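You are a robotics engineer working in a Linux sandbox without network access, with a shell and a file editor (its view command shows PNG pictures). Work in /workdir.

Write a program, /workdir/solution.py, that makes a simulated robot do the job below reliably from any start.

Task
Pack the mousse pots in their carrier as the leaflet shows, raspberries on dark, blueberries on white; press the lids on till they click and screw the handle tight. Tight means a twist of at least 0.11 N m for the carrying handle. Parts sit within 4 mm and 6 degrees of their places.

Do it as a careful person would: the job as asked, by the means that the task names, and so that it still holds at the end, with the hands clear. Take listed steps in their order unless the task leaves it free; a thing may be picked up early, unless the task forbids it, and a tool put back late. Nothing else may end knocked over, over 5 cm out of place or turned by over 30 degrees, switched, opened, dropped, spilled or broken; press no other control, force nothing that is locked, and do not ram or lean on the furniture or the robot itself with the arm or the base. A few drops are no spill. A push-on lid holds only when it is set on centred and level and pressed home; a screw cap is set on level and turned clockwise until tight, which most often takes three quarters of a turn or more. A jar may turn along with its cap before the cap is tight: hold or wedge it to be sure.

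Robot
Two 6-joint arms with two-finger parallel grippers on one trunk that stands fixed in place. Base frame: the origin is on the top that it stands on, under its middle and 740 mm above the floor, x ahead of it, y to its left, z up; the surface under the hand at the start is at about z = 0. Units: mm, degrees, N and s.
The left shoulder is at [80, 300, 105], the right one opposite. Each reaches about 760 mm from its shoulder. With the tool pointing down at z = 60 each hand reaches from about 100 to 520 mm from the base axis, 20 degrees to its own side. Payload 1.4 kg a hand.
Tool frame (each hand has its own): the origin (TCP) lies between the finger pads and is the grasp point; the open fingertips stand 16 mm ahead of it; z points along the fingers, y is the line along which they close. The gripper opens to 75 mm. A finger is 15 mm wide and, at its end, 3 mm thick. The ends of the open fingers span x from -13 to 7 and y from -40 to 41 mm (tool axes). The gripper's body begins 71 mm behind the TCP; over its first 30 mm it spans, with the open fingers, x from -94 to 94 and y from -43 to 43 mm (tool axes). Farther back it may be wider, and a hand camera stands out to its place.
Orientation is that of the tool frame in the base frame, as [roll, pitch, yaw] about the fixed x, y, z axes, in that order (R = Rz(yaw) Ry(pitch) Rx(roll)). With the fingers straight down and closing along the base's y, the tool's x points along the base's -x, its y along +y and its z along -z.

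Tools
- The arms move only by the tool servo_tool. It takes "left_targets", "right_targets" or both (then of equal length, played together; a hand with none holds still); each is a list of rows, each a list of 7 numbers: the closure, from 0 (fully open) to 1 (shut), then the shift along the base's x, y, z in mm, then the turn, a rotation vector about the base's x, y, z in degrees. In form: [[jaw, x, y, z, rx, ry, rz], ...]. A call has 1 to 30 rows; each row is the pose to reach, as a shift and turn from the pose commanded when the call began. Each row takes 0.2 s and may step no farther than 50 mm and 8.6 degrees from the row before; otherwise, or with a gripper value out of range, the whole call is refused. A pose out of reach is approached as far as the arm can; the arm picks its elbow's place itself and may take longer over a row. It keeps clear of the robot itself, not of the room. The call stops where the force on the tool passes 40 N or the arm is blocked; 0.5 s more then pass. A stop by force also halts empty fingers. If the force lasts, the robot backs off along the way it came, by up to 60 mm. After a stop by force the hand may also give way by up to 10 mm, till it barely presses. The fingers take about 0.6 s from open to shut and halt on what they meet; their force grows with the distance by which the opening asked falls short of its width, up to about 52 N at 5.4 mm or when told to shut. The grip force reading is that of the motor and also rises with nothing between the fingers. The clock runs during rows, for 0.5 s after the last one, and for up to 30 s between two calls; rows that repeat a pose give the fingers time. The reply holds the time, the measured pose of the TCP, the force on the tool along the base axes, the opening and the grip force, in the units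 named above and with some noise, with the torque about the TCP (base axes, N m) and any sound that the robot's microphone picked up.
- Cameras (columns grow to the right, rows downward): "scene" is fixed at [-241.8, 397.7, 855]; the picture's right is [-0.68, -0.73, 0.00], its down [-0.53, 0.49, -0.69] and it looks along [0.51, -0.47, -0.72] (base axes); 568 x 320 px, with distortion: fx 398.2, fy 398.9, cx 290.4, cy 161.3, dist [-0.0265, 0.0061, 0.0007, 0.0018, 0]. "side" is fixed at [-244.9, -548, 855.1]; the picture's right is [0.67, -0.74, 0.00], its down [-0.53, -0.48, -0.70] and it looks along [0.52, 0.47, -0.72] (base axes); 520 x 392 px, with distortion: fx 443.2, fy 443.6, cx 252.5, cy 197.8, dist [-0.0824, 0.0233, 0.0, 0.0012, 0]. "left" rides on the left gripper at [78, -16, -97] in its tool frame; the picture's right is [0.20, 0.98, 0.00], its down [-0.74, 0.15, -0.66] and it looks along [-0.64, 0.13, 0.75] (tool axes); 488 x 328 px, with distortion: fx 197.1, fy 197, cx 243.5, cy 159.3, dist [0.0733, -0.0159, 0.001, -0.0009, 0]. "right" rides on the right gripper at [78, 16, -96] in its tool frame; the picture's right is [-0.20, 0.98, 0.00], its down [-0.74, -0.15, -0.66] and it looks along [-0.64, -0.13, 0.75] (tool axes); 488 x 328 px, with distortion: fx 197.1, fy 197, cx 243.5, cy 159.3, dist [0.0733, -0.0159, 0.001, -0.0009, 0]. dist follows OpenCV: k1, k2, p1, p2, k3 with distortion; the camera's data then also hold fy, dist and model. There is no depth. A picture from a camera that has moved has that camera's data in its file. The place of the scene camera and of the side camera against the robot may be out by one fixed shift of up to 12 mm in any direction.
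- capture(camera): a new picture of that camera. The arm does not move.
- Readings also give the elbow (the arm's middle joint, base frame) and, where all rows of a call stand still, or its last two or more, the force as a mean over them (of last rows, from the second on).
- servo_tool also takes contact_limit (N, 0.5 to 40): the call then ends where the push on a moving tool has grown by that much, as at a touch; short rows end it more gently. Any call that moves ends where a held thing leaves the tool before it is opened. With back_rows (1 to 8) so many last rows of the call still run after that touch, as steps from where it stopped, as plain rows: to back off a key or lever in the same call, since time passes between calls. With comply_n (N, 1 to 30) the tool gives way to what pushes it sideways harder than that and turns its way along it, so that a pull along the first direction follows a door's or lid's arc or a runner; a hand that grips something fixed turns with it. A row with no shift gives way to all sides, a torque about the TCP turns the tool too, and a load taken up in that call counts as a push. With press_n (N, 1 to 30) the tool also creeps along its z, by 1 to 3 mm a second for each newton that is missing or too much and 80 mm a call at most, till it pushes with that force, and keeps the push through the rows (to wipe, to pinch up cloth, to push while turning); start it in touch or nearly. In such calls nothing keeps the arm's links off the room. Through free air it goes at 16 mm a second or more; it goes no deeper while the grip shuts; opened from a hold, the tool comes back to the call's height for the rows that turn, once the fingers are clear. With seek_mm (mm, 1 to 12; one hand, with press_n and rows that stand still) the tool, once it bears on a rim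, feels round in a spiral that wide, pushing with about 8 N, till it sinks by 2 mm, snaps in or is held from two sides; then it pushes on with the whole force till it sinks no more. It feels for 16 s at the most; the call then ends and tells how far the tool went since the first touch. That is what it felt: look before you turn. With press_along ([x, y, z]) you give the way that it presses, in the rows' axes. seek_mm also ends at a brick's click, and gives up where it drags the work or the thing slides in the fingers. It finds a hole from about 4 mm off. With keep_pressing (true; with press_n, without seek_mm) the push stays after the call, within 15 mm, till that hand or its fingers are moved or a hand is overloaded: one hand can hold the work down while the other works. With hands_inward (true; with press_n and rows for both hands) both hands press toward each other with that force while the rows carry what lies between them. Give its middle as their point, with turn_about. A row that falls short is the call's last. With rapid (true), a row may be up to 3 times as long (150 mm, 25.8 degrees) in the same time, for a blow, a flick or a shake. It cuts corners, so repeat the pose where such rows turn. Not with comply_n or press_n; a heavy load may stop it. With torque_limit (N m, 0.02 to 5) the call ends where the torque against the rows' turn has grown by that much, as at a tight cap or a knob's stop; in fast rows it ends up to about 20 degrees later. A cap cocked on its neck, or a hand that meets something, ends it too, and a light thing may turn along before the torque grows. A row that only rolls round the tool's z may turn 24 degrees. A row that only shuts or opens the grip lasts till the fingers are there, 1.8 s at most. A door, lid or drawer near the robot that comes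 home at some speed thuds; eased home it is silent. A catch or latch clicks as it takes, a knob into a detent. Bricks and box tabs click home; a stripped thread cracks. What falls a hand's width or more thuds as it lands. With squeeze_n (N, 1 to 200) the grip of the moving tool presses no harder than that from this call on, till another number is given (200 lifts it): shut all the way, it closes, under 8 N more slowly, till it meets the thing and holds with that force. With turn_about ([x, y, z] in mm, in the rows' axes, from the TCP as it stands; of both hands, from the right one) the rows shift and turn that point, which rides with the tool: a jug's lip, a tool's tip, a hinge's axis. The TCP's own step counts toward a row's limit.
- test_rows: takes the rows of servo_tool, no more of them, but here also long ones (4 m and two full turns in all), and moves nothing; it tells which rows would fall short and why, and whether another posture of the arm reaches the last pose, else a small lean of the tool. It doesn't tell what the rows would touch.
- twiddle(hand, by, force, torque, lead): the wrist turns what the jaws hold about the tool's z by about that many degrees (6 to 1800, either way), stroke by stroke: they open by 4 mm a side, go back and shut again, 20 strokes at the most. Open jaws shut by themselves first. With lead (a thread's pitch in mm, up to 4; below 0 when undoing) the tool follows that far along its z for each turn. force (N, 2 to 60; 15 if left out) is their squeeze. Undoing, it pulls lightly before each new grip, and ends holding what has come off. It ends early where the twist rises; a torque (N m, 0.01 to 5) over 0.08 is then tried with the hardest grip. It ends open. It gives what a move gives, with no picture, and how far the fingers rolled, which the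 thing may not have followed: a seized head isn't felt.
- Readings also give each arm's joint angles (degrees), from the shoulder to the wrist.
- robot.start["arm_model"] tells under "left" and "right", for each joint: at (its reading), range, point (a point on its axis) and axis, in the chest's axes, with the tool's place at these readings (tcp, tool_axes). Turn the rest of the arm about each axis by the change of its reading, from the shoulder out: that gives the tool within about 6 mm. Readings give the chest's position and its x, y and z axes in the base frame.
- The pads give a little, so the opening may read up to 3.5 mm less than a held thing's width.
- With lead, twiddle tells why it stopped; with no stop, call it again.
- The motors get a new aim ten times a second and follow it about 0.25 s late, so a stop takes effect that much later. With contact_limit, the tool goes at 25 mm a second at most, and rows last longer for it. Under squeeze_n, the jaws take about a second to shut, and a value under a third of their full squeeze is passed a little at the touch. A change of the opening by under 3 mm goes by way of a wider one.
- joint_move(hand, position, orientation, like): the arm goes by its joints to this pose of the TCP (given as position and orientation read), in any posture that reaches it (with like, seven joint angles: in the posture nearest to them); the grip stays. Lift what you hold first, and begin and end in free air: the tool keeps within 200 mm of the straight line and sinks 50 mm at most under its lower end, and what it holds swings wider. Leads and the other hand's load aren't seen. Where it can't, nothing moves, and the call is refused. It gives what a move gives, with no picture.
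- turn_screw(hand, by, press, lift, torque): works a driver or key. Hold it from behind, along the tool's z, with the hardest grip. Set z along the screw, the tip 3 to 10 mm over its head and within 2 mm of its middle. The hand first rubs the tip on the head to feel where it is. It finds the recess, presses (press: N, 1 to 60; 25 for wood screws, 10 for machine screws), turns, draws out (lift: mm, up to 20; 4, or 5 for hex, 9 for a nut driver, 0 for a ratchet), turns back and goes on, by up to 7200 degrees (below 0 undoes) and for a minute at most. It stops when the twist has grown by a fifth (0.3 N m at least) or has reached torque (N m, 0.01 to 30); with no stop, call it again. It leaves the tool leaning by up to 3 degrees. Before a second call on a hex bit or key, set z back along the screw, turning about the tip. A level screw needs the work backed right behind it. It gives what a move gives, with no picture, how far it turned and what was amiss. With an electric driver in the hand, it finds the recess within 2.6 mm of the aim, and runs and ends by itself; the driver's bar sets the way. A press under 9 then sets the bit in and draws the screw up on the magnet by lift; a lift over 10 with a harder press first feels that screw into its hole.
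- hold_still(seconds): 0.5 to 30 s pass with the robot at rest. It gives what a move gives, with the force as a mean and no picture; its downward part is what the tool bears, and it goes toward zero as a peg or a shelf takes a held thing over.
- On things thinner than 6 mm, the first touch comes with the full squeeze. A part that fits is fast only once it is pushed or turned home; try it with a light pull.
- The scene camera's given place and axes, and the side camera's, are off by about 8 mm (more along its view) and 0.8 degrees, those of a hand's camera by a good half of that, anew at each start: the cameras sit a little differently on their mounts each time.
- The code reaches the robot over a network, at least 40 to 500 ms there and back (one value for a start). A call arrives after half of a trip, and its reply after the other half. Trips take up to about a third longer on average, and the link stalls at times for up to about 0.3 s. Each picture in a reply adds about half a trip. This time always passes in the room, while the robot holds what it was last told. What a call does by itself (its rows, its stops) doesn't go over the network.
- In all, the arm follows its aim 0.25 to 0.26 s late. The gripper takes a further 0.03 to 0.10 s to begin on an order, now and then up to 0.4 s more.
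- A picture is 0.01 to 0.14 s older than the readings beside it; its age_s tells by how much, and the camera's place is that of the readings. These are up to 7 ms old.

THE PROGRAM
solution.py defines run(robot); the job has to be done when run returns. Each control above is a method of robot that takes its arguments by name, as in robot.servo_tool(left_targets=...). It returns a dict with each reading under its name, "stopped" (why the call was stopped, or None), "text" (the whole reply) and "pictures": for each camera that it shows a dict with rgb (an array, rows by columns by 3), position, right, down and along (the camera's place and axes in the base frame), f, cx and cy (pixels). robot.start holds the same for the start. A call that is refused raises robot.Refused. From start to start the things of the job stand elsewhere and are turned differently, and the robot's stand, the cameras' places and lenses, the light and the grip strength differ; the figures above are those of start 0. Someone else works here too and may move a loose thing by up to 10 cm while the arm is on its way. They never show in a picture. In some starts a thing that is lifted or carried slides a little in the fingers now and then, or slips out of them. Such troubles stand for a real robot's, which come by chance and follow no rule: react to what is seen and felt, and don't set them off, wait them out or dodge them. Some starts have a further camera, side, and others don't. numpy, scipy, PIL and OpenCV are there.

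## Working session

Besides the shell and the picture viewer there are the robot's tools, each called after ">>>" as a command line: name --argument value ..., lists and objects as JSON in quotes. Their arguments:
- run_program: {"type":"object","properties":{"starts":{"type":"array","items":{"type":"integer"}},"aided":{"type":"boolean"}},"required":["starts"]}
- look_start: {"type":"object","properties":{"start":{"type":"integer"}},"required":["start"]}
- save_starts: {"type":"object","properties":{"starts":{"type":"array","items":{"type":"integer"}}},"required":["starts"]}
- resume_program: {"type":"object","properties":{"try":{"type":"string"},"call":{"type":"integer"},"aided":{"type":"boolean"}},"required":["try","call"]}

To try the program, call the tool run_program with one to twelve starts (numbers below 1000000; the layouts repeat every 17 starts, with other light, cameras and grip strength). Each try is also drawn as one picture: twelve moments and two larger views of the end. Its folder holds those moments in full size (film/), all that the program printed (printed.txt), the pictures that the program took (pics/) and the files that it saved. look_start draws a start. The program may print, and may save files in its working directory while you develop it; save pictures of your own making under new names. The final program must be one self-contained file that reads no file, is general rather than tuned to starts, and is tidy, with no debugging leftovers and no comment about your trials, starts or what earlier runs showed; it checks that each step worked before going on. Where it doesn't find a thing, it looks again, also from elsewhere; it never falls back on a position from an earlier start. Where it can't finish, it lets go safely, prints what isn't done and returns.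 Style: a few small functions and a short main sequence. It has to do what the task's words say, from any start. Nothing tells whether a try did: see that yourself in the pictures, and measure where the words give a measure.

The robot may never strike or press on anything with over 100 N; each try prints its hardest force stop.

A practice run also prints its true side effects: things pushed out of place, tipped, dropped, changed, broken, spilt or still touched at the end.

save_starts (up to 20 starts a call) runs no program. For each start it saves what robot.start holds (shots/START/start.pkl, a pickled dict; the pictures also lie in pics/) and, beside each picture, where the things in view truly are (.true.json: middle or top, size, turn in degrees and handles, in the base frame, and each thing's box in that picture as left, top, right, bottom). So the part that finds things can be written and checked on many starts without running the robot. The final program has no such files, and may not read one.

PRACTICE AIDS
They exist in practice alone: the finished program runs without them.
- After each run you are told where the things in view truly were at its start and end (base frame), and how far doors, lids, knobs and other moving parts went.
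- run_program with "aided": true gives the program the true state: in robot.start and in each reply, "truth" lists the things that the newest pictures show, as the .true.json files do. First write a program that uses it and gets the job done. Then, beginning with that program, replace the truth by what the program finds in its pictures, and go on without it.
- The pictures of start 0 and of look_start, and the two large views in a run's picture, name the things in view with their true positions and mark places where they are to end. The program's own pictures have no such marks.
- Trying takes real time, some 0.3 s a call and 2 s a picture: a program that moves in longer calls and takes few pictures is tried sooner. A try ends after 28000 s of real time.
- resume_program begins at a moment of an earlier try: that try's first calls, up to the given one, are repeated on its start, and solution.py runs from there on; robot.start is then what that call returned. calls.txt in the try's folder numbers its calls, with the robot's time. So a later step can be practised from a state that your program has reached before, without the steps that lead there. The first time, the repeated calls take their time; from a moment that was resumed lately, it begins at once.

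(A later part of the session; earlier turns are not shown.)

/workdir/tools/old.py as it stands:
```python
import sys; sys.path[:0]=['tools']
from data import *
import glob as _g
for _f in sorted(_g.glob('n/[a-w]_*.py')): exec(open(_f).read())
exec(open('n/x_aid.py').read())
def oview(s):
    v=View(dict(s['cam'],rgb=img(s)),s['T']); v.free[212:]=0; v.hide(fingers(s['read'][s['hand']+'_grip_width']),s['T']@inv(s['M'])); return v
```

```bash
cd /workdir && cat n/c_arm.py
```

```text
# ---------------------------------------------------------------- arms

FRICTION = np.array([0.17, 0.55, 0.4, 0.25, 0.28, 0.3])  # how far each joint trails its aim
# The readings' errors, their mean and spread: joint zeros, sag of two joints, the tool's and the base's pose.
ERROR_MEAN = {hand: np.r_[np.zeros(6), 0.45, 0.25, -0.1, -0.27 * side, 0, 0.18 * side, -0.3, 0, -0.7, 0, 0, 0, -0.7, 0]
              for hand, side in SIDE.items()}
ERROR_SPREAD = np.r_[0.3, 0.3, 0.4, 2.5, 2.5, 2.5, 0.3, 0.4, 0.4, 0.3, 0.5, 0.2, 0.2, 0.2, 1, 1.3, 1, 0.2, 0.4, 0.3]
FINGERTIP = (0, 0, 16)
PARKED = np.array([0, -20, 50, 30, 0, 0.0])
CLEAR_HEIGHT = 150  # nothing that stands loose on the table is as high
HOVER = 45


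class Trouble(Exception):
    """A step did not work."""


def hand_balls(hand, opening):
    """Centres and radii of balls that cover the fingers, the gripper's body, the camera and the wrist."""
    edges = [[(6, 2, 14, 0), (5, 6, -14, 3), (3, 19, -49, 6), (3, 19, -66, 6)],
             [(-6, 2, 13.5, 0), (-22, 4, -8, 3), (-37, 6, -29, 6), (-68, 12, -68, 12)]]
    finger = np.vstack([np.linspace(a, b, 4, endpoint=False) for edge in edges for a, b in zip(edge, edge[1:])])
    body = list(product((-74, -41, -8), range(-81, 82, 27), [-84], [20]))
    rest = [(78, -16 * SIDE[hand], -97, 28), (40, 0, -105, 22), (-44, 0, -125, 45), (-44, 0, -170, 50)]
    balls = np.vstack([(finger + (0, opening / 2, 0, 0)) * (1, side, 1, 1) for side in (1, -1)] + [body, rest])
    return balls[:, :3], balls[:, 3]


def lifted(T, height=HOVER):
    """A tool pose moved upward, along the faces of the fingers."""
    up = (0, 0, 1) - T[2, 1] * T[:3, 1]
    return shift(*up * height / norm(up)) @ T


class Arm:
    """One arm with its camera, moved in true poses: its readings are corrected by `errors`."""

    def __init__(self, robot, hand):
        self.robot, self.hand, self.snaps = robot, hand, 0
        self.read(robot.start)
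        self.home = self.aim = self.q
        self.opening, self.barred = 75, []
        self.held = self.in_hand = self.origin = None
        self.scene = self.other = self.board_hue = None
        self.mount = inv(forward(hand, self.q)) @ camera_pose(robot.start["pictures"][hand])
        self.set_errors(0)

    def read(self, reply):
        T = shift(*reply[self.hand + "_position"])
        T[:3, :3] = Rotation.from_euler("xyz", reply[self.hand + "_orientation"], degrees=True).as_matrix()
        self.q = inverse(self.hand, T)
        self.width = reply[self.hand + "_grip_width"]
        self.snaps += "snap" in reply.get("heard", "")
        self.reply = reply

    def set_errors(self, scaled):
        self.errors = e = ERROR_MEAN[self.hand] + scaled * ERROR_SPREAD
        read, bent = (forward(self.hand, q)[:3, 3] for q in (self.home, self.home + self.bend(self.home)))
        self.tool_error = from_vector(e[8:14])
        self.base_error = shift(*read) @ from_vector(e[14:]) @ shift(*-bent)

    def bend(self, q):
        s = np.sin(link_angles(q))
        return self.errors[:6] + [0, self.errors[6] * (s @ (1, 0.5, 0.15)), 0, self.errors[7] * s[2], 0, 0]

    def pose_at(self, q):
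        return self.base_error @ forward(self.hand, q + self.bend(q)) @ self.tool_error

    def joints_for(self, T):
        q = inverse(self.hand, inv(self.base_error) @ T @ inv(self.tool_error))
        return q - self.bend(q - self.errors[:6])

    @property
    def pose(self):
        return self.pose_at(self.q)

    def rows(self, aims):
        start = forward(self.hand, self.aim)
        poses = [forward(self.hand, q) for q in aims]
        jaw = 1 - self.opening / 75
        return np.array([[jaw, *(T - start)[:3, 3], *to_vector(T @ inv(start))[3:]] for T in poses])

    def command(self, aims, **options):
        """Sends joint aims as they are; tells whether all of them were played."""
        for i in range(0, len(aims), 30):
            part = aims[i:i + 30]
            self.read(self.robot.servo_tool(**{self.hand + "_targets": self.rows(part).tolist()}, **options))
            if self.held:
                self.check_hold()
            if self.reply["stopped"] or "out of reach" in self.reply["text"]:
                self.aim = self.q
                return False
            self.aim = part[-1]
        return True

    def check_hold(self):
        thing = self.held
        if self.width < 0.6 * KINDS[thing.kind].width:
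            self.aim, self.held, thing.score = self.q, None, 0
            raise Trouble(f"the {thing.kind} slipped out of the fingers")
        thing.pose = self.pose @ self.in_hand

    def follow(self, path, **options):
        """Goes through joint angles, each joint aiming ahead by what its friction holds it back."""
        if min(map(margin, path)) < -2:
            raise Trouble(f"a pose is beyond the {self.hand} arm's reach")
        lead = np.clip(self.aim - self.q, -1.2 * FRICTION, 1.2 * FRICTION)
        self.aim, aims = self.q + lead, []
        for before, q in zip([self.q, *path], path):
            lead = np.clip(lead + 2 * (q - before), -FRICTION, FRICTION)
            aims.append(q + lead)
        return self.command(aims, **options)

    def line(self, T, step=30, **options):
        """Goes straight to a pose, by at most step mm a row."""
        start = self.pose
        way = to_vector(inv(start) @ T)
        n = math.ceil(1.6 * max(norm(way[:3]) / step, norm(way[3:]) / 7) + 1e-6)
        return self.follow([self.joints_for(start @ from_vector(way * t)) for t in ease(n)], **options)

    def swing(self, q):
        """Goes to joint angles with all joints turning evenly."""
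        poses = [forward(self.hand, stop) for stop in np.linspace(self.q, q, 11)]
        steps = np.array([to_vector(inv(a) @ b) for a, b in zip(poses, poses[1:])])
        n = math.ceil(16 * max(norm(steps[:, :3], axis=1).max() / 42, norm(steps[:, 3:], axis=1).max() / 7) + 1e-6)
        self.follow([self.q + (q - self.q) * t for t in ease(n)])
        if abs(self.q - q).max() > 5:
            raise Trouble(f"the {self.hand} arm was held up on its way")

    def raised(self, T):
        """The pose above T that is clear of everything, leaned outward as far as the reach demands."""
        low = apply(T, FINGERTIP)
        if self.held:
            low[2] = min(low[2], bottom(self.held.kind, T @ self.in_hand))
        up = shift(z=max(0, CLEAR_HEIGHT - low[2], CLEAR_HEIGHT + 25 - T[2, 3]))
        out = shift(*low) @ turn(z=heading(low - shoulder(self.hand)))
        for lean in range(0, 75, 2):
            high = up @ out @ turn(y=-lean) @ inv(out) @ T
            if margin(self.joints_for(high)) > 2:
                return high
        return T

    def gaps(self, poses, opening, without=None):
        """For each pose, how far each ball of the hand stays from everything."""
        centres, radii = hand_balls(self.hand, opening)
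        return self.scene.clearance(np.array([apply(T, centres) for T in poses]), without) - radii

    def route(self, T):
        """The stops on the way to T and the way's least gap: straight if short, else over all, away from the wall."""
        up, over, end = (self.joints_for(stop) for stop in (self.raised(self.pose), self.raised(T), T))
        if not self.scene:
            return [up, over, end], 15
        inward = np.eye(6)[0] * -SIDE[self.hand]
        routes = [[up, up + swerve * inward, over + swerve * inward, over, end] for swerve in (0, 15, 30)]
        if not self.held and norm((self.pose - T)[:2, 3]) < 120:
            routes.insert(0, [end])
        gaps = [min(self.gaps(map(self.pose_at, between([self.q, *stops], 10)), 75).min(), 15) for stops in routes]
        return routes[np.argmax(gaps)], max(gaps)

    def reaches(self, *poses):
        """Whether the way through these poses is clear, of the robot itself too."""
        ends = [self.joints_for(T) for T in poses]
        if any(abs(ends[-1] - q).max() < 4 for q in self.barred):
            return False
        self.other.park()
        stops, gap = self.route(poses[0])
        rows = self.rows(between([self.q, *stops, *ends[1:]], 5)).tolist()
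        if gap > 0 and "fall short" not in self.robot.test_rows(**{self.hand + "_targets": rows})["text"]:
            return True
        self.barred.append(ends[-1])
        return False

    def travel(self, T):
        for stop in self.route(T)[0]:
            if abs(stop - self.q).max() > 2:
                self.swing(stop)

    def park(self):
        if abs(self.q - PARKED).max() > 10:
            self.travel(self.pose_at(PARKED))

    def visit(self, T):
        self.other.park()
        self.travel(T)
        self.barred = []

    def settle(self, T):
        for _ in range(5):
            if not 0.7 < norm((self.pose - T)[:3, 3] * (1, 1, 0.4)) < 10:
                break
            self.follow([self.joints_for(T)] * 2)

    def feel(self, T, limit=8):
        """Creeps to a pose, or till something holds the hand up."""
        for _ in range(3):
            if self.line(T, 6, contact_limit=limit):
                break
        if norm((self.pose - T)[:3, 3]) > 6:
            self.command([self.q])

    def approach(self, entry, T):
        self.line(entry, 15)
        self.settle(entry)
        say(self, 'entry', entry)  #D
        self.feel(T)

    def grip(self, opening, squeeze=200):
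        self.opening = opening
        self.command([self.aim] * 3, squeeze_n=squeeze)

    def look(self):
        self.read(self.robot.hold_still(seconds=0.5))
        picture = self.robot.capture(camera=self.hand)["pictures"][self.hand]
        view = View(picture, self.pose @ self.mount)
        view.arm, view.q = self, self.q
        view.free[212:] = 0
        view.hide(fingers(self.width), self.pose)
        return view
```

```bash
cd /workdir && cat n/f_see.py n/g_cal.py
```

```text
# ---------------------------------------------------------------- finding things

CELL = 4
GRID = np.dstack(np.mgrid[60:660:CELL, -720:860:CELL]).astype(float)
# Redness, yellowness and brightness against the board's, and their spread.
HUES = {
    "board": ((0, 0, 0), (0.025, 0.04, 0.25)),
    "table": ((0.07, 0.04, -0.25), (0.045, 0.06, 0.3)),
    "carrier": ((0.13, -0.04, -0.75), (0.05, 0.06, 0.3)),
    "dark pot": ((0.02, -0.18, -0.62), (0.05, 0.05, 0.3)),
    "white pot": ((-0.09, -0.09, 0.15), (0.03, 0.045, 0.3)),
    "lid": ((-0.11, -0.22, -0.05), (0.04, 0.05, 0.35)),
    "handle": ((0.24, 1.1, -0.5), (0.12, 0.4, 0.5)),
    "raspberry": ((0.69, -0.36, -0.9), (0.2, 0.12, 0.5)),
    "blueberry": ((-0.28, -0.73, -0.73), (0.1, 0.15, 0.5)),
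    "robot": ((-0.17, -0.32, -1), (0.05, 0.07, 0.5)),
}
# middle: height of the spot that shows its hue; solid: rings (inner and outer radius, bottom, top);
# grip: height at which it is held, depth: how far ahead of the TCP; seat: its foot above the carrier's top.
# entry: from how high it is eased into its place; push: how far beyond it the hand then aims.
Kind = namedtuple("Kind", "count middle solid grip depth width opening squeeze seat entry push")
POT = Kind(2, 28, [(-27, 26.5, 0, 50), (20.5, 23.5, 50, 58)], 44, 0, 52, 75, 25, -16, 21, 2)
KINDS = {
    "dark pot": POT,
    "white pot": POT,
    "raspberry": Kind(2, 9.5, [(-11, 11, 0, 20)], 9.5, 9, 20.5, 42, 6, 34, 5, 0.5),
    "blueberry": Kind(2, 8.5, [(-11, 10.5, 0, 17)], 8.5, 10, 20, 42, 6, 34, 5, 0.5),
    "lid": Kind(4, 16, [(-27, 27, 0, 32)], 7, 11, 52.5, 75, 35, 34, 12, 18),
    "handle": Kind(1, 8, [(-13, 13, 0, 15), (-5, 5, 15, 88), (-18, 18, 88, 114)], 102, 3, 34.5, 60, 25, 4, 12, 3),
}
SP = {}  #D
SURE = 0.4  # score from which a thing counts as seen
LEVEL = (15, 15, 0.3, 0.05, 0.05, 20)
UPRIGHT = (3, 3, 0.3, 0.05, 0.05, 0.05)
LEANING = (15, 15, 2, 4, 4, 30)


def grid_at(height):
    return np.dstack([GRID, 0 * GRID[..., 0] + height])


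def blur(image, mm):
    return cv2.GaussianBlur(image, (0, 0), mm / CELL)


def board_hue(views):
    """The hue of the brighter half of what lies in front of the robot."""
    points = grid_at(BOARD_TOP)
    ahead = (abs(GRID - (350, 60)) < (140, 190)).all(-1)
    hues = np.vstack([view.hues(points)[ahead & (view.quality(points) > 0.2)] for view in views])
    return np.median(hues[hues[:, 2] > np.median(hues[:, 2])], axis=0) - (0, 0, 0.1)


def likeness(views, height):
    """For each hue, a map from above of how far the views agree on it at this height."""
    means, spreads = np.array(list(HUES.values()), np.float32).transpose(1, 0, 2)
    points = grid_at(height)
    votes = np.zeros((*GRID.shape[:2], len(HUES)))
    for view in views:
        quality = view.quality(points)
        seen = quality > 0.05
        off = ((view.hues(points)[seen] - view.arm.board_hue)[:, None] - means) / spreads
        odds = (1 + (off**2).sum(-1) / 6) ** -4.5 / spreads.prod(1) ** 0.5
        votes[seen] += odds * (quality[seen] / odds.sum(1))[:, None]
    return dict(zip(HUES, np.moveaxis(votes, -1, 0) / (votes.sum(-1) + 0.03)))


def find_slab(like, half, yaws, top):
    """The pose of the rectangle that stands out most in a map."""
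    span = np.arange(-(max(half) // CELL + 20), max(half) // CELL + 21) * CELL
    best = []
    for yaw in yaws:
        out = (abs(np.dstack(np.meshgrid(span, span, indexing="ij")) @ turn(z=yaw)[:2, :2]) - half).max(-1)
        inside, rim = (out < 0) & (out > -50), (out > 0) & (out < 30)
        match = cv2.filter2D(like, -1, inside / inside.sum() - rim / rim.sum(), borderType=cv2.BORDER_CONSTANT)
        best.append((match.max(), yaw, *GRID.reshape(-1, 2)[match.argmax()]))
    _, yaw, x, y = max(best)
    return shift(x, y, top) @ turn(z=yaw)


def find_carrier(views):
    like = likeness(views, CARRIER_TOP)
    return find_slab(like["carrier"] + 0.7 * like["dark pot"], (88, 88), range(0, 90, 5), CARRIER_TOP)


def find_board(views):
    like = likeness(views, BOARD_TOP)
    guess = find_slab(like["board"] + like["white pot"], (160, 370), range(-20, 21, 2), BOARD_TOP)
    return fit(views, SHAPES["board"], guess, LEVEL)[0]


def along_grain(views, carrier):
    """The carrier's pose with x along its grain."""
    flat = np.dstack(np.mgrid[-80:81:2, -80:81:2])
    points = apply(carrier, np.dstack([flat, 0 * flat[..., 0]]))
    bare = (norm(abs(flat) - 49, axis=-1) > 33) & (norm(flat, axis=-1) > 22)
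    streaks = np.hstack([abs(np.array(np.gradient(blur(view.hues(points)[..., 2], 5))))[:, bare & (view.quality(points) > 0.3)]
                         for view in views])
    along_x, along_y = np.median(streaks, axis=1)
    return carrier @ turn(z=90 * (along_x > along_y))


def open_room(views):
    """A map of the distance to all that is large and not the table: wall, leaflet, unseen places."""
    like = likeness(views, 0)
    _, patches = cv2.connectedComponents(np.uint8(blur(like["board"] + like["table"] + like["carrier"], 4) > 0.4))
    other = np.pad(np.uint8(patches != np.bincount(patches[patches > 0]).argmax()), 41, "edge")
    large = cv2.morphologyEx(other, cv2.MORPH_OPEN, np.ones((41, 41)))[41:-41, 41:-41]
    large[:42] = large[42]  # the strip along the robot is partly hidden by it
    large[(abs(GRID) < (470, 415)).all(-1)] = 0  # the arms themselves stood here
    return CELL * (cv2.distanceTransform(1 - large, cv2.DIST_L2, 5) - cv2.distanceTransform(large, cv2.DIST_L2, 5))


def nearest_views(views, point, within=600):
    merit = [view.quality(point).item() / norm(view.pose[:3, 3] - point) for view in views]
    return [views[i] for i in np.argsort(merit)[::-1][:4] if merit[i] > 0.15 / within]


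def bottom(kind, T):
    return min(apply(T, points)[:, 2].min() for points, _ in SHAPES[kind])


def resting(kind, xy, level, tip, yaw=0):
    """The pose of a thing tipped toward the heading yaw, with its middle over xy and its lowest point on a level."""
    T = shift(*xy) @ turn(z=yaw) @ turn(y=tip) @ shift(z=-KINDS[kind].middle)
    return shift(z=level - bottom(kind, T)) @ T


def recognise(views, kind, xy, levels):
    """Tries a kind of thing in the ways it can rest near xy; gives the best pose and its score."""
    def attempt(level, tip, yaw):
        T, score = fit(views, SHAPES[kind], resting(kind, xy, level, tip, yaw), LEANING if tip == 22 else LEVEL)
        return T, score - 0.05 * (tip > 0) - 0.1 * (tip == 22 and (len(levels) == 1 or tilt(T) < 12))

    views = nearest_views(views, np.r_[xy, levels[0] + KINDS[kind].middle])
    ways = [(0, 0)]
    if "berry" not in kind:
        ways += [*product([22], range(0, 360, 60)), *product([88], range(0, 360, 30))]
    if kind in ("lid", "handle"):
        ways += [(180, 0)]
    return max((attempt(level, *way) for level in levels for way in ways), key=lambda result: result[1])


def box_distance(excess):
    return norm(np.maximum(excess, 0), axis=-1) + np.minimum(excess.max(-1), 0)


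def ring_distance(points, rings):
    r, z = norm(points[..., :2], axis=-1), points[..., 2]
    return np.min([box_distance(np.stack([np.maximum(r0 - r, r - r1), np.maximum(z0 - z, z - z1)], -1))
                   for r0, r1, z0, z1 in rings], axis=0)


class Thing:
    """A part; `seat` is its pose in the carrier once it is packed."""

    def __init__(self, kind):
        self.kind, self.pose, self.score, self.seat = kind, shift(350, 0, -500), 0, None

    @property
    def middle(self):
        return apply(self.pose, (0, 0, KINDS[self.kind].middle))

    def distance(self, points):
        return ring_distance(apply(inv(self.pose), points), KINDS[self.kind].solid)


class Scene:
    """Where everything is."""

    def __init__(self, views, carrier):
        self.carrier, self.board, self.room = along_grain(views, carrier), find_board(views), open_room(views)
        self.things = [Thing(kind) for kind in KINDS for _ in range(KINDS[kind].count)]
        self.update(views)

    def ground(self, xy):
        """The height of what a thing would rest on."""
        points = np.concatenate([xy, 0 * xy[..., :1]], -1)
        on_board, on_carrier = (abs(apply(inv(T), points)[..., :2]) for T in (self.board, self.carrier))
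        height = np.select([norm(on_carrier - 49, axis=-1) < 25, on_carrier.max(-1) < 88, (on_board < (160, 370)).all(-1)],
                           [CARRIER_TOP + POT.seat, CARRIER_TOP, BOARD_TOP])
        for thing in self.things:
            if thing.seat is not None and "pot" in thing.kind:
                height[norm(xy - thing.pose[:2, 3], axis=-1) < 26] = CARRIER_TOP + KINDS["lid"].seat
        return height

    def levels(self, kind, xy):
        return np.unique(self.ground(lathe((1, 0), (KINDS[kind].solid[0][1] + 8, 0), centre=xy)[:, :2]))

    def clearance(self, points, without=None):
        """The distance of points from the table and all that stands on it; the leaflet leans back."""
        cells = (points[..., :2] - points[..., 2:] * (0.4, 0) - GRID[0, 0]) / CELL
        by_base = np.concatenate([points[..., :1] - 60, abs(points[..., 1:2]) - 300, points[..., 2:]], -1)
        return np.min([points[..., 2], sample(self.room, cells[..., ::-1]) - 5,
                       box_distance(abs(apply(inv(self.board), points) + (0, 0, 15)) - (161, 371, 15)),
                       box_distance(abs(apply(inv(self.carrier), points) + (0, 0, 39)) - (89, 89, 39)),
                       box_distance(abs(by_base) - (40, 100, 20)), ring_distance(by_base, [(-45, 45, 0, 130)]),
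                       ring_distance(points, [(-30, 30, 0, 900)]),
                       *(thing.distance(points) for thing in self.things if thing is not without)], axis=0)

    def sightings(self, views, kind, known):
        """Fits a kind of thing to the spots of its hue that no known thing explains."""
        size = KINDS[kind].solid[0][1]
        hues = likeness(views, self.ground(GRID) + KINDS[kind].middle)
        like = hues[kind] + 0.6 * hues["carrier"] * (kind == "dark pot")
        spots = blur(like, size / 2.5) - 0.6 * blur(like, size * 1.3)
        peaks = (spots == cv2.dilate(spots, np.ones((9, 9)))) & (spots > 0.06) & (self.room > size - 5) & (GRID[..., 0] > 85 + 30 * (abs(abs(GRID[..., 1]) - 300) < 110))
        places = [xy for xy in GRID[peaks][np.argsort(-spots[peaks])]
                  if all(norm(xy - thing.middle[:2]) > size for thing in known if thing.kind == kind)]
        for xy in places[:KINDS[kind].count + 5]:
            r = recognise(views, kind, xy, self.levels(kind, xy)); SP[r[1]] = spots[(GRID == xy).all(-1)][0]  #D
            yield (*r, kind)

    def update(self, views):
        """Checks the loose things against new views, and looks in them for those that are not where they were."""
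        for thing in self.things:
            near = nearest_views(views, thing.middle, 100)
            if near and thing.seat is None and thing.score > SURE:
                thing.score = fit(near, SHAPES[thing.kind], thing.pose, LEANING, reaches=(4, 2, 2))[1]
        known = [thing for thing in self.things if thing.score > SURE]
        kinds = [kind for kind in KINDS if any(thing.kind == kind and thing not in known for thing in self.things)]
        found = [sighting for kind in kinds for sighting in self.sightings(views, kind, known)]
        self.found = found  #D
        for pose, score, kind in sorted(found, key=lambda sighting: -sighting[1]):
            middle = apply(pose, (0, 0, KINDS[kind].middle))
            lost = [thing for thing in self.things if thing.kind == kind and thing not in known]
            if lost and score > SURE and all(thing.distance(middle) > 0.7 * KINDS[kind].middle
                                             for thing in known if thing.seat is None):
                thing = min(lost, key=lambda thing: norm(middle - thing.middle))
                thing.pose, thing.score = pose, score
                known.append(thing)


# ---------------------------------------------------------------- calibration

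def look_from(arm, point, yaw, roll=0):
    """A picture from high over a point, or from as near to it as the arm comes with ease."""
    away = (point - shoulder(arm.hand)) * (1, 1, 0)
    point = point + away * (np.clip(norm(away), 180, 470) / norm(away) - 1)
    arm.visit(arm.raised(tool(point, yaw) @ turn(x=roll)))
    return arm.look()


def survey(arm):
    side = SIDE[arm.hand]
    stops = (300, 240, 85), (330, 280, 10), (280, 280, -85), (240, 90, -130), (270, 90, 20)
    return [look_from(arm, np.array([x, y * side, 0]), yaw * side) for x, y, yaw in stops]


def calibrate_mount(arm):
    """Finds where the camera sits on the hand from the outline of the fingers."""
    arm.travel(tool(shoulder(arm.hand) + (300, 0, 225), 0, 60))
    view = arm.look()
    view.free[:250] = 1
    shape = fingers(75)
    guess = slide(view, shape, arm.pose, 20)
    arm.mount = inv(fit([view], shape, guess, (12, 12, 12, 7, 7, 7), guess, (12, 8, 5, 3, 2, 2))[0]) @ view.pose


def carrier_views(arm, carrier, views):
    """Looks at the carrier from several sides; gives the joint angles and its pose in the camera for each."""
    centre, sights = carrier[:3, 3], []
    toward = heading(centre - shoulder(arm.hand))
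    for yaw, back, z, roll in ((-60, 40, 0, 0), (-30, 110, 0, 12), (0, 20, 210, -12), (0, 130, 0, 0), (30, 60, 200, 12), (60, 60, 0, 0)):
        view = look_from(arm, apply(shift(*centre[:2]) @ turn(z=toward + yaw), (-back, 0, z)), toward + yaw, roll)
        shape = SHAPES["carrier"]
        seen, found = fit([view], shape, slide(view, shape, carrier, 24), (40, 40, 40, 10, 10, 10), None, (12, 8, 5, 3, 2, 2))
        print('cal', arm.hand, round(found, 2), to_vector(inv(carrier) @ seen).round(1))  #D
        if found > 0.55:
            sights.append((arm.q, inv(arm.pose) @ seen))
        views.append(view)
    return sights


def calibrate_arms(arms, sights, carrier):
    """Finds the errors of both arms' readings that make all their sights of the level carrier agree."""
    def placed(x):
        return carrier @ shift(x[0], x[1]) @ turn(z=x[2])

    def misfit(x):
        out, back = [x[3:]], inv(placed(x))
        for arm, errors in zip(arms, np.split(x[3:], 2)):
            arm.set_errors(errors)
            out += [to_vector(back @ arm.pose_at(q) @ T) / (0.6, 0.6, 0.6, 0.2, 0.2, 0.2) for q, T in sights[arm]]
        return np.concatenate(out)

    x = least_squares(misfit, np.zeros(3 + 2 * len(ERROR_SPREAD)), method="lm", ftol=1e-3).x
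    r = misfit(x)  #D
    print('calib', x.round(1), r[40:].reshape(-1, 6).std(0).round(2))  #D
    if min(map(len, sights.values())) < 4 or abs(misfit(x)).max() > 5:
        raise Trouble("the views of the carrier don't agree")
    return placed(x)


def get_bearings(arms):
    """Looks over the table with both hands, calibrates them on the carrier, and gives the scene."""
    views = []
    for arm in arms:
        arm.set_errors(0)
        arm.line(arm.raised(arm.pose), 15)
        calibrate_mount(arm)
    for arm in arms:
        views += survey(arm)
        arm.board_hue = board_hue([view for view in views if view.arm is arm])
    carrier = find_carrier(views)
    carrier = calibrate_arms(arms, {arm: carrier_views(arm, carrier, views) for arm in arms[::-1]}, carrier)
    for view in views:
        view.pose = view.arm.pose_at(view.q) @ view.arm.mount
    scene = arms[0].scene = arms[1].scene = Scene(views, carrier)
    return scene
```

```bash
cd /workdir && cat n/h_plan.py n/i_do.py n/x_aid.py
```

```text
# ---------------------------------------------------------------- planning

# grasp: the tool in the thing's frame; goal: the thing's new pose; final: whether that is its seat.
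Move = namedtuple("Move", "arm thing grasp opening goal final")
DICE = np.random.default_rng(0)
SPINS = [turn(z=yaw) for yaw in range(0, 360, 10)]


def efforts(arm, poses, opening, without=None, rise=HOVER, graze=0):
    """How awkward each pose is for a hand; infinite where it is out of reach or hemmed in."""
    costs = np.full(len(poses), np.inf)
    for i, T in enumerate(poses):
        if T[2, 2] < -0.3 and abs(T[2, 1]) < 0.5:
            q = arm.joints_for(T)
            slack = min(margin(q), margin(arm.joints_for(lifted(T, rise))))
            if slack > 2:
                slant = 10 * (1 + T[2, :3] @ (0.26, 0, 0.97))
                costs[i] = 2 / slack + slant + (q[4] / 45) ** 2 + (q[5] / 75) ** 2 + (45 / q[2]) ** 4
    within = np.flatnonzero(costs < np.inf)
    if len(within):
        gaps = arm.gaps([poses[i] for i in within], opening, without) + graze
        costs[within] += np.where(gaps.min(1) > 0, 0.3 * np.exp(-abs(gaps) / 6).sum(1), np.inf)
    return costs


def cheapest(costs, n):
    return [i for i in np.argsort(costs)[:n] if costs[i] < np.inf]


def look_at(arms, point, height, before=()):
    """A list of one view of a point, with the TCP at a height and from another side than those before, or of none."""
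    poses, costs = [], []
    for yaw, lean, aside in product(range(0, 360, 15), (-20, -10, 0, 10, 20, 30, 45), (0, 1)):
        T = tool((0, 0, height), yaw, lean)
        eye, ray = apply(T, (78, 0, -97)), (T @ turn(y=lean / 8 - 22 + 7 * aside))[:3, 2]
        sight = ray * (point[2] - eye[2]) / ray[2]
        poses.append(shift(*(point - sight - eye)) @ T)
        again = sum(5 * np.exp(-(norm(point - sight - view.pose[:3, 3]) / 70) ** 2) for view in before)
        costs.append(again + norm(sight) / 60 + aside)
    costs = np.concatenate([efforts(arm, poses, 75, rise=0) + costs + (abs(arm.q - PARKED).max() < 10) for arm in arms])
    for i in cheapest(costs, 100):
        arm, T = arms[i // len(poses)], poses[i % len(poses)]
        if arm.reaches(T):
            arm.opening = 75
            arm.visit(T)
            return [arm.look()]
    return []


def free_spots(scene):
    """The roomiest level spot of each part of the board, with its distance from all things."""
    points = apply(scene.board, np.dstack([*np.mgrid[-125:126:14, -335:336:12], np.zeros((18, 56))]))
    room = np.minimum(box_distance(abs(apply(inv(scene.carrier), points)[..., :2]) - 88), 100)
    for thing in scene.things:
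        room = np.minimum(room, thing.distance(points))
    parts = [np.s_[i:i + 9, j:j + 8] for i in (0, 9) for j in range(0, 56, 8)]
    return [(points[part].reshape(-1, 3)[room[part].argmax()], room[part].max()) for part in parts if room[part].max() > 50]


def goals(scene, thing, seat):
    """Where a thing may go, as (place, attitude, penalty): its seat, or a free spot to be gripped anew from."""
    yield scene.carrier @ seat, np.eye(4), 0
    tips = {"handle": [0], "lid": [0, 12, 24, 90], "dark pot": [0, 12, 24, 88], "white pot": [0, 12, 24, 88]}
    nearer = shoulder("left" if scene.carrier[1, 3] > 0 else "right")
    for (point, room), tip in product(free_spots(scene), tips.get(thing.kind, range(0, 181, 12))):
        detour = max(norm(point - nearer) - 430, 0) / 30 + norm(point - thing.middle) / 300 + (100 - room) / 40
        for signed in {tip, -tip}:
            yield shift(*point), resting(thing.kind, (0, 0), 0, signed), 7 + detour + tip / 6


def plan(scene, arms, thing, seat, jitter, inset=0):
    """The easiest way to grip a thing and set it down; nearer to the fingers' tips and back where there is no other."""
    kind, places, queue, puts = KINDS[thing.kind], list(goals(scene, thing, seat)), [], {}
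    opening = kind.opening - 2 * inset
    for a, lean in product(range(2), range(-180, 180, 5)):
        grasp = tool((0, 0, kind.grip), 0, lean) @ shift(inset, 0, -kind.depth - 0.6 * inset)
        costs = efforts(arms[a], [thing.pose @ spin @ grasp for spin in SPINS], opening, thing, graze=0.6 * inset)
        costs += DICE.uniform(0, jitter, len(SPINS))
        queue += [(costs[i] + place[2], a, lean, p, i, -1, grasp) for i in cheapest(costs, 8) for p, place in enumerate(places)]
    heapq.heapify(queue)
    while queue:
        cost, a, lean, p, i, j, grasp = heapq.heappop(queue)
        arm, (place, attitude, _) = arms[a], places[p]
        if j < 0:
            if (a, lean, p) not in puts:
                puts[a, lean, p] = efforts(arm, [place @ spin @ attitude @ grasp for spin in SPINS], kind.width + 12, thing)
            for j in cheapest(puts[a, lean, p], 8):
                heapq.heappush(queue, (cost + puts[a, lean, p][j], a, lean, p, i, j, grasp))
            continue
        move = Move(arm, thing, SPINS[i] @ grasp, opening, place @ SPINS[j] @ attitude @ inv(SPINS[i]), p == 0)
        if all(arm.reaches(lifted(T @ move.grasp), T @ move.grasp) for T in (thing.pose, move.goal)):
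            print(f' plan {arm.hand} cost {cost:.1f} lean {lean} inset {inset} goal {move.goal[:3,3].round()} tip {tilt(attitude):.0f} n {len(puts)}', *[arm.joints_for(T @ move.grasp).round() for T in (thing.pose, move.goal)])  #D
            return move
    if inset < 6:
        return plan(scene, arms, thing, seat, jitter, inset + 2)
    raise Trouble(f"there is no way to grip the {thing.kind}")


# ---------------------------------------------------------------- handling

def seek(scene, arms, thing):
    """Looks from above till a thing is seen: where it was last, then ever farther off."""
    stops = np.array([[*product((170, 330, 490), range(-680, 851, 170), [CLEAR_HEIGHT])]])
    stops = sorted(stops[scene.clearance(stops) > 0][:, :2], key=lambda xy: norm(xy - thing.middle[:2]))
    stops, views = [thing.middle[:2]] * 2 + stops, []
    while stops and len(views) < 40:
        xy = stops.pop(0)
        new = look_at(arms, np.r_[xy, max(thing.middle[2], 0)], CLEAR_HEIGHT + 25, views)
        views += new
        scene.update(views[-2:])
        if new and thing.score > SURE:
            if norm(thing.middle[:2] - xy) < 40:
                return new
            stops.insert(0, thing.middle[:2])
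    raise Trouble(f"a {thing.kind} can't be found")


def close_view(arms, thing, before):
    top = -bottom(thing.kind, DOWN @ thing.pose)
    return look_at(arms, thing.middle, top + 35, before)


def inspect(scene, arms, thing):
    """Finds a thing's pose; from close by and several sides unless it plainly stands upright."""
    views = seek(scene, arms, thing)
    for n in range(5):
        thing.pose, thing.score = recognise(views, thing.kind, thing.middle[:2], scene.levels(thing.kind, thing.middle[:2]))
        note('seen', thing, views[-1])  #D
        if thing.score < SURE - 0.05:
            raise Trouble(f"what looked like a {thing.kind} is none")
        if n == 4 or tilt(thing.pose) < 3 and thing.score > 0.6 - 0.1 * n and "berry" not in thing.kind:
            break
        views += close_view(arms, thing, views)
    if "pot" in thing.kind and tilt(thing.pose) > 60:
        thing.pose = mouth_first(views[1:], thing)


def mouth_first(views, thing):
    """The pose of a lying pot, turned the way round that fits better."""
    poses = [fit(views, SHAPES[thing.kind], shift(*thing.middle) @ turn(z=yaw) @ shift(*-thing.middle) @ thing.pose, LEVEL)[0] for yaw in (0, 180)]
    scores = [[fit([view], SHAPES[thing.kind][:2], T, LEVEL, reaches=(4, 3, 2, 2))[1] for view in views] for T in poses]
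    print('  mouth', np.array(scores))  #D
    return poses[np.sum(scores, 1).argmax()]


def sight_carrier(scene, views):
    """The carrier's pose as these views show it; the scene follows it."""
    for view, thing in product(views, scene.things):
        if thing.pose[2, 3] > BOARD_TOP + 4:
            view.hide(SHAPES[thing.kind], thing.pose)
    seen, score = fit(views, SHAPES["carrier"], scene.carrier, LEVEL)
    note_carrier(scene, seen, score, view)  #D
    if score < 0.5:
        guess = find_carrier(views)
        guess = guess @ turn(z=90 * round(heading((inv(guess) @ scene.carrier)[:, 0]) / 90))
        seen, score = fit(views, SHAPES["carrier"], guess, LEVEL)
        if score < 0.5:
            raise Trouble("the carrier is not in sight")
    scene.carrier = shift(*seen[:2, 3], CARRIER_TOP) @ turn(z=heading(seen[:, 0]))
    for thing in scene.things:
        if thing.seat is not None:
            thing.pose = scene.carrier @ thing.seat
    return seen


def release(arm, opening):
    """Opens the fingers and draws them away upward."""
    arm.held = None
    arm.grip(min(opening, 75))
    arm.line(lifted(arm.pose), 15)


def pick(move):
    arm, thing, kind = move.arm, move.thing, KINDS[move.thing.kind]
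    arm.opening = move.opening
    arm.visit(lifted(thing.pose @ move.grasp))
    seen, thing.score = fit([arm.look()], SHAPES[thing.kind], thing.pose, UPRIGHT, reaches=(6, 3, 2, 2))
    if thing.score < SURE - 0.1:
        note('gone', thing, VIEWS[-1])  #D
        raise Trouble(f"the {thing.kind} is no longer where it was")
    thing.pose, grasp = seen, seen @ move.grasp
    note('hover', thing, VIEWS[-1])  #D
    arm.approach(lifted(grasp, 30), grasp)
    arm.settle(grasp)
    say(arm, 'round', grasp)  #D
    if norm((arm.pose - grasp)[:3, 3]) < 5:
        arm.grip(0, kind.squeeze)
    say(arm, 'grip', grasp)  #D
    if abs(arm.width - kind.width) > 5:
        release(arm, move.opening)
        raise Trouble(f"the fingers missed the {thing.kind}")
    in_hand = inv(arm.pose) @ seen
    arm.held, arm.origin = thing, arm.pose
    arm.in_hand = shift(y=-apply(in_hand, (0, 0, kind.grip))[1]) @ in_hand
    thing.pose = arm.pose @ arm.in_hand; note('gripped', thing, arm.look())  #D
    arm.line(lifted(arm.pose), 15)


def check_grip(view):
    """Sees how far the held thing has slid down or swung between the fingers."""
    arm, thing = view.arm, view.arm.held
    axes = shift(*apply(thing.pose, (0, 0, KINDS[thing.kind].grip))) @ turn(z=heading(arm.pose[:, 1]) - 90)
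    spread = (0.5, 0.1, 4, 0.3, 0.1 if "berry" in thing.kind else 4, 0.1)
    seen, score = fit([View(view.picture, view.pose)], SHAPES[thing.kind], thing.pose, spread, axes)
    old = thing.pose  #D
    if score > 0.5:
        thing.pose, arm.in_hand = seen, inv(arm.pose) @ seen
    note(f'held {score:.2f} {to_vector(inv(axes) @ seen @ inv(old) @ axes).round(1)}', thing, view)  #D


def insert(scene, move):
    """Eases the held thing into its place in the carrier."""
    arm, kind, seat = move.arm, KINDS[move.thing.kind], inv(scene.carrier) @ move.goal
    arm.visit(arm.raised(move.goal @ inv(arm.in_hand)))
    sight_carrier(scene, [arm.look()])
    snaps = arm.snaps
    for attempt in range(5):
        arm.line(lifted(scene.carrier @ seat @ inv(arm.in_hand)))
        view = arm.look()
        check_grip(view)
        goal = sight_carrier(scene, [view]) @ seat
        target = shift(*DICE.uniform(-0.6, 0.6, 2) * attempt) @ goal @ inv(arm.in_hand)
        arm.approach(shift(z=kind.entry) @ target, shift(z=-kind.push) @ target)
        say(arm, 'down', target)  #D
        if (arm.pose - target)[2, 3] < 4 or arm.snaps > snaps:
            release(arm, 1.3 * arm.width)
            if move.thing.kind == "lid" and arm.snaps == snaps:
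                press(arm, goal)
            return
    raise Trouble(f"the {move.thing.kind} doesn't go into its place")


def press(arm, lid):
    """Presses on the middle of a lid with shut fingers till it clicks."""
    snaps, T = arm.snaps, arm.pose
    on_top = shift(*apply(lid, (0, 0, 32)) - apply(T, FINGERTIP)) @ T
    arm.grip(0)
    arm.line(shift(z=5) @ on_top, 15)
    arm.settle(shift(z=5) @ on_top)
    for force in (10, 18):
        if arm.snaps == snaps:
            arm.feel(shift(z=-2 * force) @ on_top, force)
            say(arm, 'press', on_top)  #D
    arm.line(T, 15)
    if arm.snaps == snaps:
        raise Trouble("a lid doesn't click")


def set_down(arm, T):
    arm.visit(lifted(T))
    arm.approach(shift(z=8) @ T, shift(z=-1) @ T)
    say(arm, 'set', T)  #D
    release(arm, 1.3 * arm.width)


def put_back(arms):
    for arm in arms:
        if arm.held:
            set_down(arm, arm.origin)


def check_seat(scene, arms, move, seat):
    """Looks whether a thing sits in its place; berries, which nothing guides, from several sides."""
    thing, views = move.thing, [move.arm.look()]
    for _ in range(2 * ("berry" in thing.kind)):
        views += close_view(arms, thing, views)
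    thing.pose, thing.score = fit(views, SHAPES[thing.kind], scene.carrier @ seat, UPRIGHT)
    for v in views: note('seat', thing, v)  #D
    off = norm((thing.pose - sight_carrier(scene, views) @ seat)[:2, 3])
    print(f'    off {off:.1f}')  #D
    if thing.score < SURE - 0.1 or off > (3 if "berry" in thing.kind else 6):
        raise Trouble(f"the {thing.kind} doesn't sit in its place")
    thing.seat, thing.score = seat, 1


def pack(scene, arms, kind, place):
    """Brings a thing of a kind to its place in the carrier, by way of a free spot if it has to be gripped anew."""
    seat = shift(*place, KINDS[kind].seat)
    thing = max((thing for thing in scene.things if thing.kind == kind and thing.seat is None), key=lambda thing: thing.score)
    for attempt in range(9):
        try:
            put_back(arms)
            inspect(scene, arms, thing)
            move = plan(scene, arms, thing, seat, attempt / 2)
            pick(move)
            if move.final:
                insert(scene, move)
                return check_seat(scene, arms, move, seat)
            set_down(move.arm, move.goal @ inv(move.arm.in_hand))
        except Trouble as trouble:
            print(f"Trying again: {trouble}.")
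    raise Trouble(f"a {kind} could not be packed")


def stroke_for(scene, arms, handle):
    """The arm and the tool's poses for the longest easy clockwise stroke on the handle."""
    kind, strokes = KINDS["handle"], []
    for arm, lean in product(arms, range(0, 45, 5)):
        grasp = tool((0, 0, kind.grip + 2), 0, lean) @ shift(z=-kind.depth)
        poses = [scene.carrier @ spin @ grasp for spin in SPINS[::-1]] * 2
        costs = efforts(arm, poses, kind.opening, handle, rise=0)
        for i, n in product(range(len(SPINS)), range(4, 17, 2)):
            cost = costs[i:i + n + 1].max() - n
            if cost < np.inf and margin(arm.joints_for(lifted(poses[i + n // 2]))) > 2:
                strokes.append((cost, arm, poses[i:i + n + 1]))
    for _, arm, poses in sorted(strokes, key=lambda stroke: stroke[0])[:200]:
        middle = poses[len(poses) // 2]
        if arm.reaches(lifted(middle), poses[0]) and arm.reaches(lifted(middle), poses[-1]):
            print(' stroke', arm.hand, len(poses), round(tilt(DOWN @ middle)), arm.joints_for(poses[0]).round(), arm.joints_for(poses[-1]).round())  #D
            return arm, poses
    raise Trouble("there is no way to turn the handle")


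def screw(scene, arms):
    """Turns the handle stroke by stroke, with a grip that slips before it does harm, till the twist stays high."""
    kind = KINDS["handle"]
    arm, poses = stroke_for(scene, arms, scene.things[-1])
    middle = len(poses) // 2
    arm.opening = kind.opening
    arm.visit(lifted(poses[middle]))
    back = inv(scene.carrier)
    moved = sight_carrier(scene, [arm.look()]) @ back
    free, pressed = (between([arm.joints_for(shift(z=z) @ moved @ T) for T in poses], 2) for z in (0, -3))
    arm.feel(moved @ poses[middle])
    at, tight, turned = 2 * middle, 0, 0
    while tight < 2 and turned < 2200:
        arm.follow(free[at - 1::-1])
        arm.settle(arm.pose_at(free[0]))
        arm.grip(0, 18)
        if abs(arm.width - kind.width) > 5:
            break
        at, lead, log = 1, arm.aim - free[0], []
        while tight < 2 and at < len(pressed):
            rows = pressed[at:at + (1 if tight else 4)]
            arm.command(rows + lead / 2)
            tight = (tight + 1) * (arm.reply[arm.hand + "_torque"][2] > 0.2)
            at, turned = at + len(rows), turned + 5 * len(rows)
            log.append(arm.reply[arm.hand + "_torque"][2])  #D
        say(arm, f'stroke {turned} {log}', arm.pose_at(free[at - 1]))  #D
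        arm.grip(kind.width + 16)
    arm.follow(free[np.linspace(at - 1, 2 * middle, abs(at - 1 - 2 * middle) + 1, dtype=int)])
    arm.line(lifted(arm.pose), 15)
    if tight < 2:
        raise Trouble("the handle doesn't get tight")


# ---------------------------------------------------------------- the job

LEAFLET = [*product(["dark pot"], WELLS[2:]), *product(["white pot"], WELLS[:2]), *product(["raspberry"], WELLS[2:]),
           *product(["blueberry"], WELLS[:2]), *product(["lid"], WELLS), ("handle", (0, 0))]


def run(robot):
    robot = Spy(robot)  #D
    arms, to_do = [Arm(robot, hand) for hand in SIDE], list(LEAFLET)
    arms[0].other, arms[1].other = arms[::-1]
    try:
        scene = get_bearings(arms)
        note_scene(scene)  #D
        while to_do:
            print('STEP', to_do[0], robot.n)  #D
            pack(scene, arms, *to_do[0])
            to_do.pop(0)
        screw(scene, arms)
    except (Trouble, robot.Refused) as trouble:
        print(f"Stopped: {trouble}. Not done:", *(f"{kind}," for kind, _ in to_do), "tightening the handle.")
    except Exception:  #D
        import traceback; print(traceback.format_exc())  #D
    dump(robot, arms)  #D
    put_back(arms)
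    for arm in arms:
        arm.park()


np.set_printoptions(suppress=True,linewidth=200,precision=2)
NAMES={'pot carrier':'carrier','dark mousse pot':'dark pot','white mousse pot':'white pot','raspberry':'raspberry','blueberry':'blueberry','dome lid':'lid','carrying handle':'handle'}
import pickle
class Spy:
    def __init__(s,r): s.r=r; s.start=r.start; s.Refused=r.Refused; s.truth=r.start.get('truth'); s.n=0
    def __getattr__(s,n):
        def f(**k):
            r=getattr(s.r,n)(**k); s.n+=1
            if n=='capture': s.truth=r.get('truth')
            elif n!='test_rows' and (r.get('heard') or r['stopped'] or 'out of reach' in r['text']): print(f'  ! #{s.n}',extra(r)[:200])
            return r
        return f
def tpose(t): return shift(*t['centre'][:2],t['foot_top_z'][0]+24*('carrier' in t['name']))@turn(z=(t['yaw']+45)%90-45)
def things(T,k): return [t for t in T or [] if NAMES.get(t['name'])==k]
STD=('position','orientation','ft_force','mean force','torque','grip_width','gripper_force','joint angles','elbow','joints allow','chest','time_s')
def extra(r): return (' | '.join(l for l in r['text'].split('\n') if not any(s in l.split(':')[0] and len(l.split(':')[0])<55 for s in STD))).replace('the force on the tool changed by as much as was asked','touch').replace("; the commanded pose now lies on the row's line, as far along as the tool got",'')
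def say(a,tag,T=None):
    r=a.reply; h=a.hand
    print(f"  #{a.robot.n} t{r['time_s']:.0f} {tag}",a.pose[:3,3].round(1) if T is None else np.r_[(a.pose-T)[:3,3],to_vector(a.pose@inv(T))[3:]].round(1),'F',r[h+'_ft_force'],'w',a.width,'snaps',a.snaps)
HEIGHT={'dark pot':58,'white pot':58,'raspberry':20,'blueberry':17,'lid':32,'handle':114}
def note(tag,thing,v):
    c=apply(thing.pose,(0,0,HEIGHT[thing.kind]/2)); L=things(v.truth,thing.kind); s=''
    if L: t=min(L,key=lambda t:norm(c-t['centre'])); s=f"| err {(c-t['centre']).round(1)} T{t['tilt']}"
    v.tag=(tag.split()[0],thing.kind,thing.pose); print(f'  v{VIEWS.index(v)} {tag} {c.round(1)} T{tilt(thing.pose):.1f} s{thing.score:.2f}',s)
def note_carrier(scene,seen,score,v):
    L=things(v.truth,'carrier'); print(f'    carrier s{score:.2f}',np.r_[(seen-scene.carrier)[:3,3],to_vector(inv(scene.carrier)@seen)[5]].round(1),'| err',(seen-tpose(L[0]))[:3,3].round(1) if L else '')
def note_scene(scene): print('SCENE',scene.carrier[:2,3].round(1),round(heading(scene.carrier[:,0])),*[f'{t.kind[0]}{t.middle.round()}T{tilt(t.pose):.0f}s{t.score:.2f}' for t in scene.things])
VIEWS=[]
_look=Arm.look
def look(self):
    v=_look(self); v.truth=self.robot.truth; v.width=self.width; v.n=self.robot.n; VIEWS.append(v); sc=self.scene
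    v.state=sc and dict(carrier=sc.carrier,things=[(t.kind,t.pose,t.score,t.seat) for t in sc.things],held=self.held and sc.things.index(self.held),in_hand=self.in_hand)
    return v
Arm.look=look
def dump(robot,arms,**k):
    sc=arms[0].scene
    pickle.dump(dict(k,board=sc and sc.board,room=sc and sc.room.astype('f2'),truth=robot.start.get('truth'),arms=[{k:v for k,v in a.__dict__.items() if k not in('robot','reply','other','scene','held')} for a in arms],
      views=[dict(hand=v.arm.hand,q=v.q,width=v.width,n=v.n,truth=v.truth,state=v.state,tag=getattr(v,'tag',''),lens={k:x for k,x in v.picture.items() if k!='rgb'}) for v in VIEWS]),open('data.pkl','wb'))
```

```bash
cd /workdir && ls tools runs && cat lg && cat tools/ds.py tools/sub.py tools/k5.py
```

```text
runs:
002_start11
003_start12
004_start11
004_start2
004_start6
004_start9
005_start2
005_start5
005_start8
005_start9
006_start12
007_start12
007_start4
008_start12
009_start12
010_start12
011_start12
012_start12
013_start12
014_start17
014_start18
014_start19
014_start20
014_start22
014_start23
014_start25
014_start26
014_start28
014_start30
014_start31
014_start32
015_start12
015_start4
015_start5
016_start11
016_start12
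016_start2
016_start4
017_start11
017_start14
017_start2
017_start6
017_start8
017_start9

tools:
c1.py
c2.py
c3.py
c4.py
cal.py
data.py
ds.py
f1.py
fake.py
fake2.py
g1.py
g2.py
g3.py
g4.py
h1.py
h2.py
h3.py
h4.py
h5.py
h6.py
h7.py
h8.py
i1.py
i2.py
i3.py
i4.py
i5.py
j1.py
j2.py
j3.py
j4.py
j5.py
k1.py
k2.py
k3.py
k4.py
k5.py
lst.py
lst2.py
mont.py
old.py
plot.py
s1.py
sub.py
#!/bin/sh
# lg RUN FROM_STEP_INDEX TO : condensed log of steps
f=runs/$1/log.txt; [ -f $f ] || f=runs/$1/printed.txt
awk -v a=$2 -v b=${3:-$2} '/^STEP/{n++} n>=a && n<=b' $f | grep -v "${HIDE:-carrier s\| entry \| round }" | sed 's/ hand out of reach, approached as far as the arm can//; s/snaps 0//; s/  */ /g' | awk '!/ seen | seat /{if(l)print l; l=""; print; next} {l=$0}' | awk '/!/{if(p++>1)next; print; next} {p=0; print}' | cut -c1-${W:-150}
from old import *
import warnings; warnings.simplefilter('ignore')
def load2(run,align=True,upto=None):
    d=pickle.load(open(f'runs/{run}/data.pkl','rb')); arms={}
    for x in d['arms']: a=Arm.__new__(Arm); a.__dict__.update(x); arms[a.hand]=a
    fs=sorted([f for f in glob.glob(f'runs/{run}/pics/*.png') if '/000_' not in f],key=lambda f:int(f.split('/')[-1].split('_')[0]))
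    G=np.eye(4)
    if 'carrier' not in d: d['carrier']=[s for s in d['views'] if s['state']][0]['state']['carrier']
    if align and d.get('truth'): G=shift(*(tpose(things(d['truth'],'carrier')[0])-d['carrier'])[:3,3])
    V=[]
    for s,f in list(zip(d['views'],fs))[:upto]:
        a=arms[s['hand']]; assert s['hand'] in f; P=G@a.pose_at(s['q'])
        v=View(dict(s['lens'],rgb=cv2.imread(f)[...,::-1].copy()),P@a.mount); v.free[212:]=0; v.hide(fingers(s['width']),P)
        v.arm=a; v.q=s['q']; v.tool=P; v.truth=s['truth']; v.tag=s['tag']; v.state=s.get('state'); v.G=G; v.n=s['n']; v.file=f; v.width=s['width']; V.append(v)
    T={}
    for v in V[2:24]:
        for t in v.truth or []: T[(t['name'],tuple(np.round(np.array(t['centre'])/8)))]=t
    d['all']=list(T.values()); return V,arms,d
SURVEYS=[f'014_start{n}' for n in(17,18,19,20,22,23,25,26,28,30,31,32)]
def show(v,k=1,g=.75): return cv2.resize((((v.picture['rgb']/255.)**g)*255).astype('u1'),None,fx=k,fy=k,interpolation=cv2.INTER_CUBIC)
def crop(v,c,mm,size=200,shapes=(),text=''):
    u=v.pixels(np.array(c,float)); k=size/(mm*197/max(apply(inv(v.pose),c)[2],30))
    im=cv2.warpAffine(show(v),np.array([[-k,0,size/2+u[0]*k],[0,-k,size/2+u[1]*k]]),(size,size),flags=cv2.INTER_CUBIC)
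    for (sh,T),col in zip(shapes,[(0,255,0),(255,0,255),(0,255,255)]*9):
        for p in v.contours(sh,T)[1]: cv2.circle(im,tuple(np.round(size/2-(p-u)*k).astype(int).tolist()),0 if size<250 else 1,col,-1)
    cv2.putText(im,text,(2,12),0,.42,(255,255,0)); return im
def sub(f,a,b):
    s=open(f).read(); assert s.count(a)==1,(f,a,s.count(a)); open(f,'w').write(s.replace(a,b))
def block(f,start,end,new):
    s=open(f).read(); i=s.index(start); j=s.index(end,i+1) if end else len(s); open(f,'w').write(s[:i]+new+s[j:])
# crops of tagged views: run:index ...
from ds import *
ims=[]; cache={}; size=int(sys.argv[1]); mm=float(sys.argv[2])
for a in sys.argv[3:]:
    run,idx=a.split(':'); 
    if run not in cache: cache[run]=load2(run,False)[0]
    for i in idx.split(','):
        v=cache[run][int(i)]; tag,k,P=v.tag; v.free[:]=1
        ims.append(crop(v,apply(P,(0,0,HEIGHT[k]/2)),mm,size,[(SHAPES[k],P)],f'{run[-2:]} v{i} {tag}'))
grid(ims,1500//size,'v/a.png')
```

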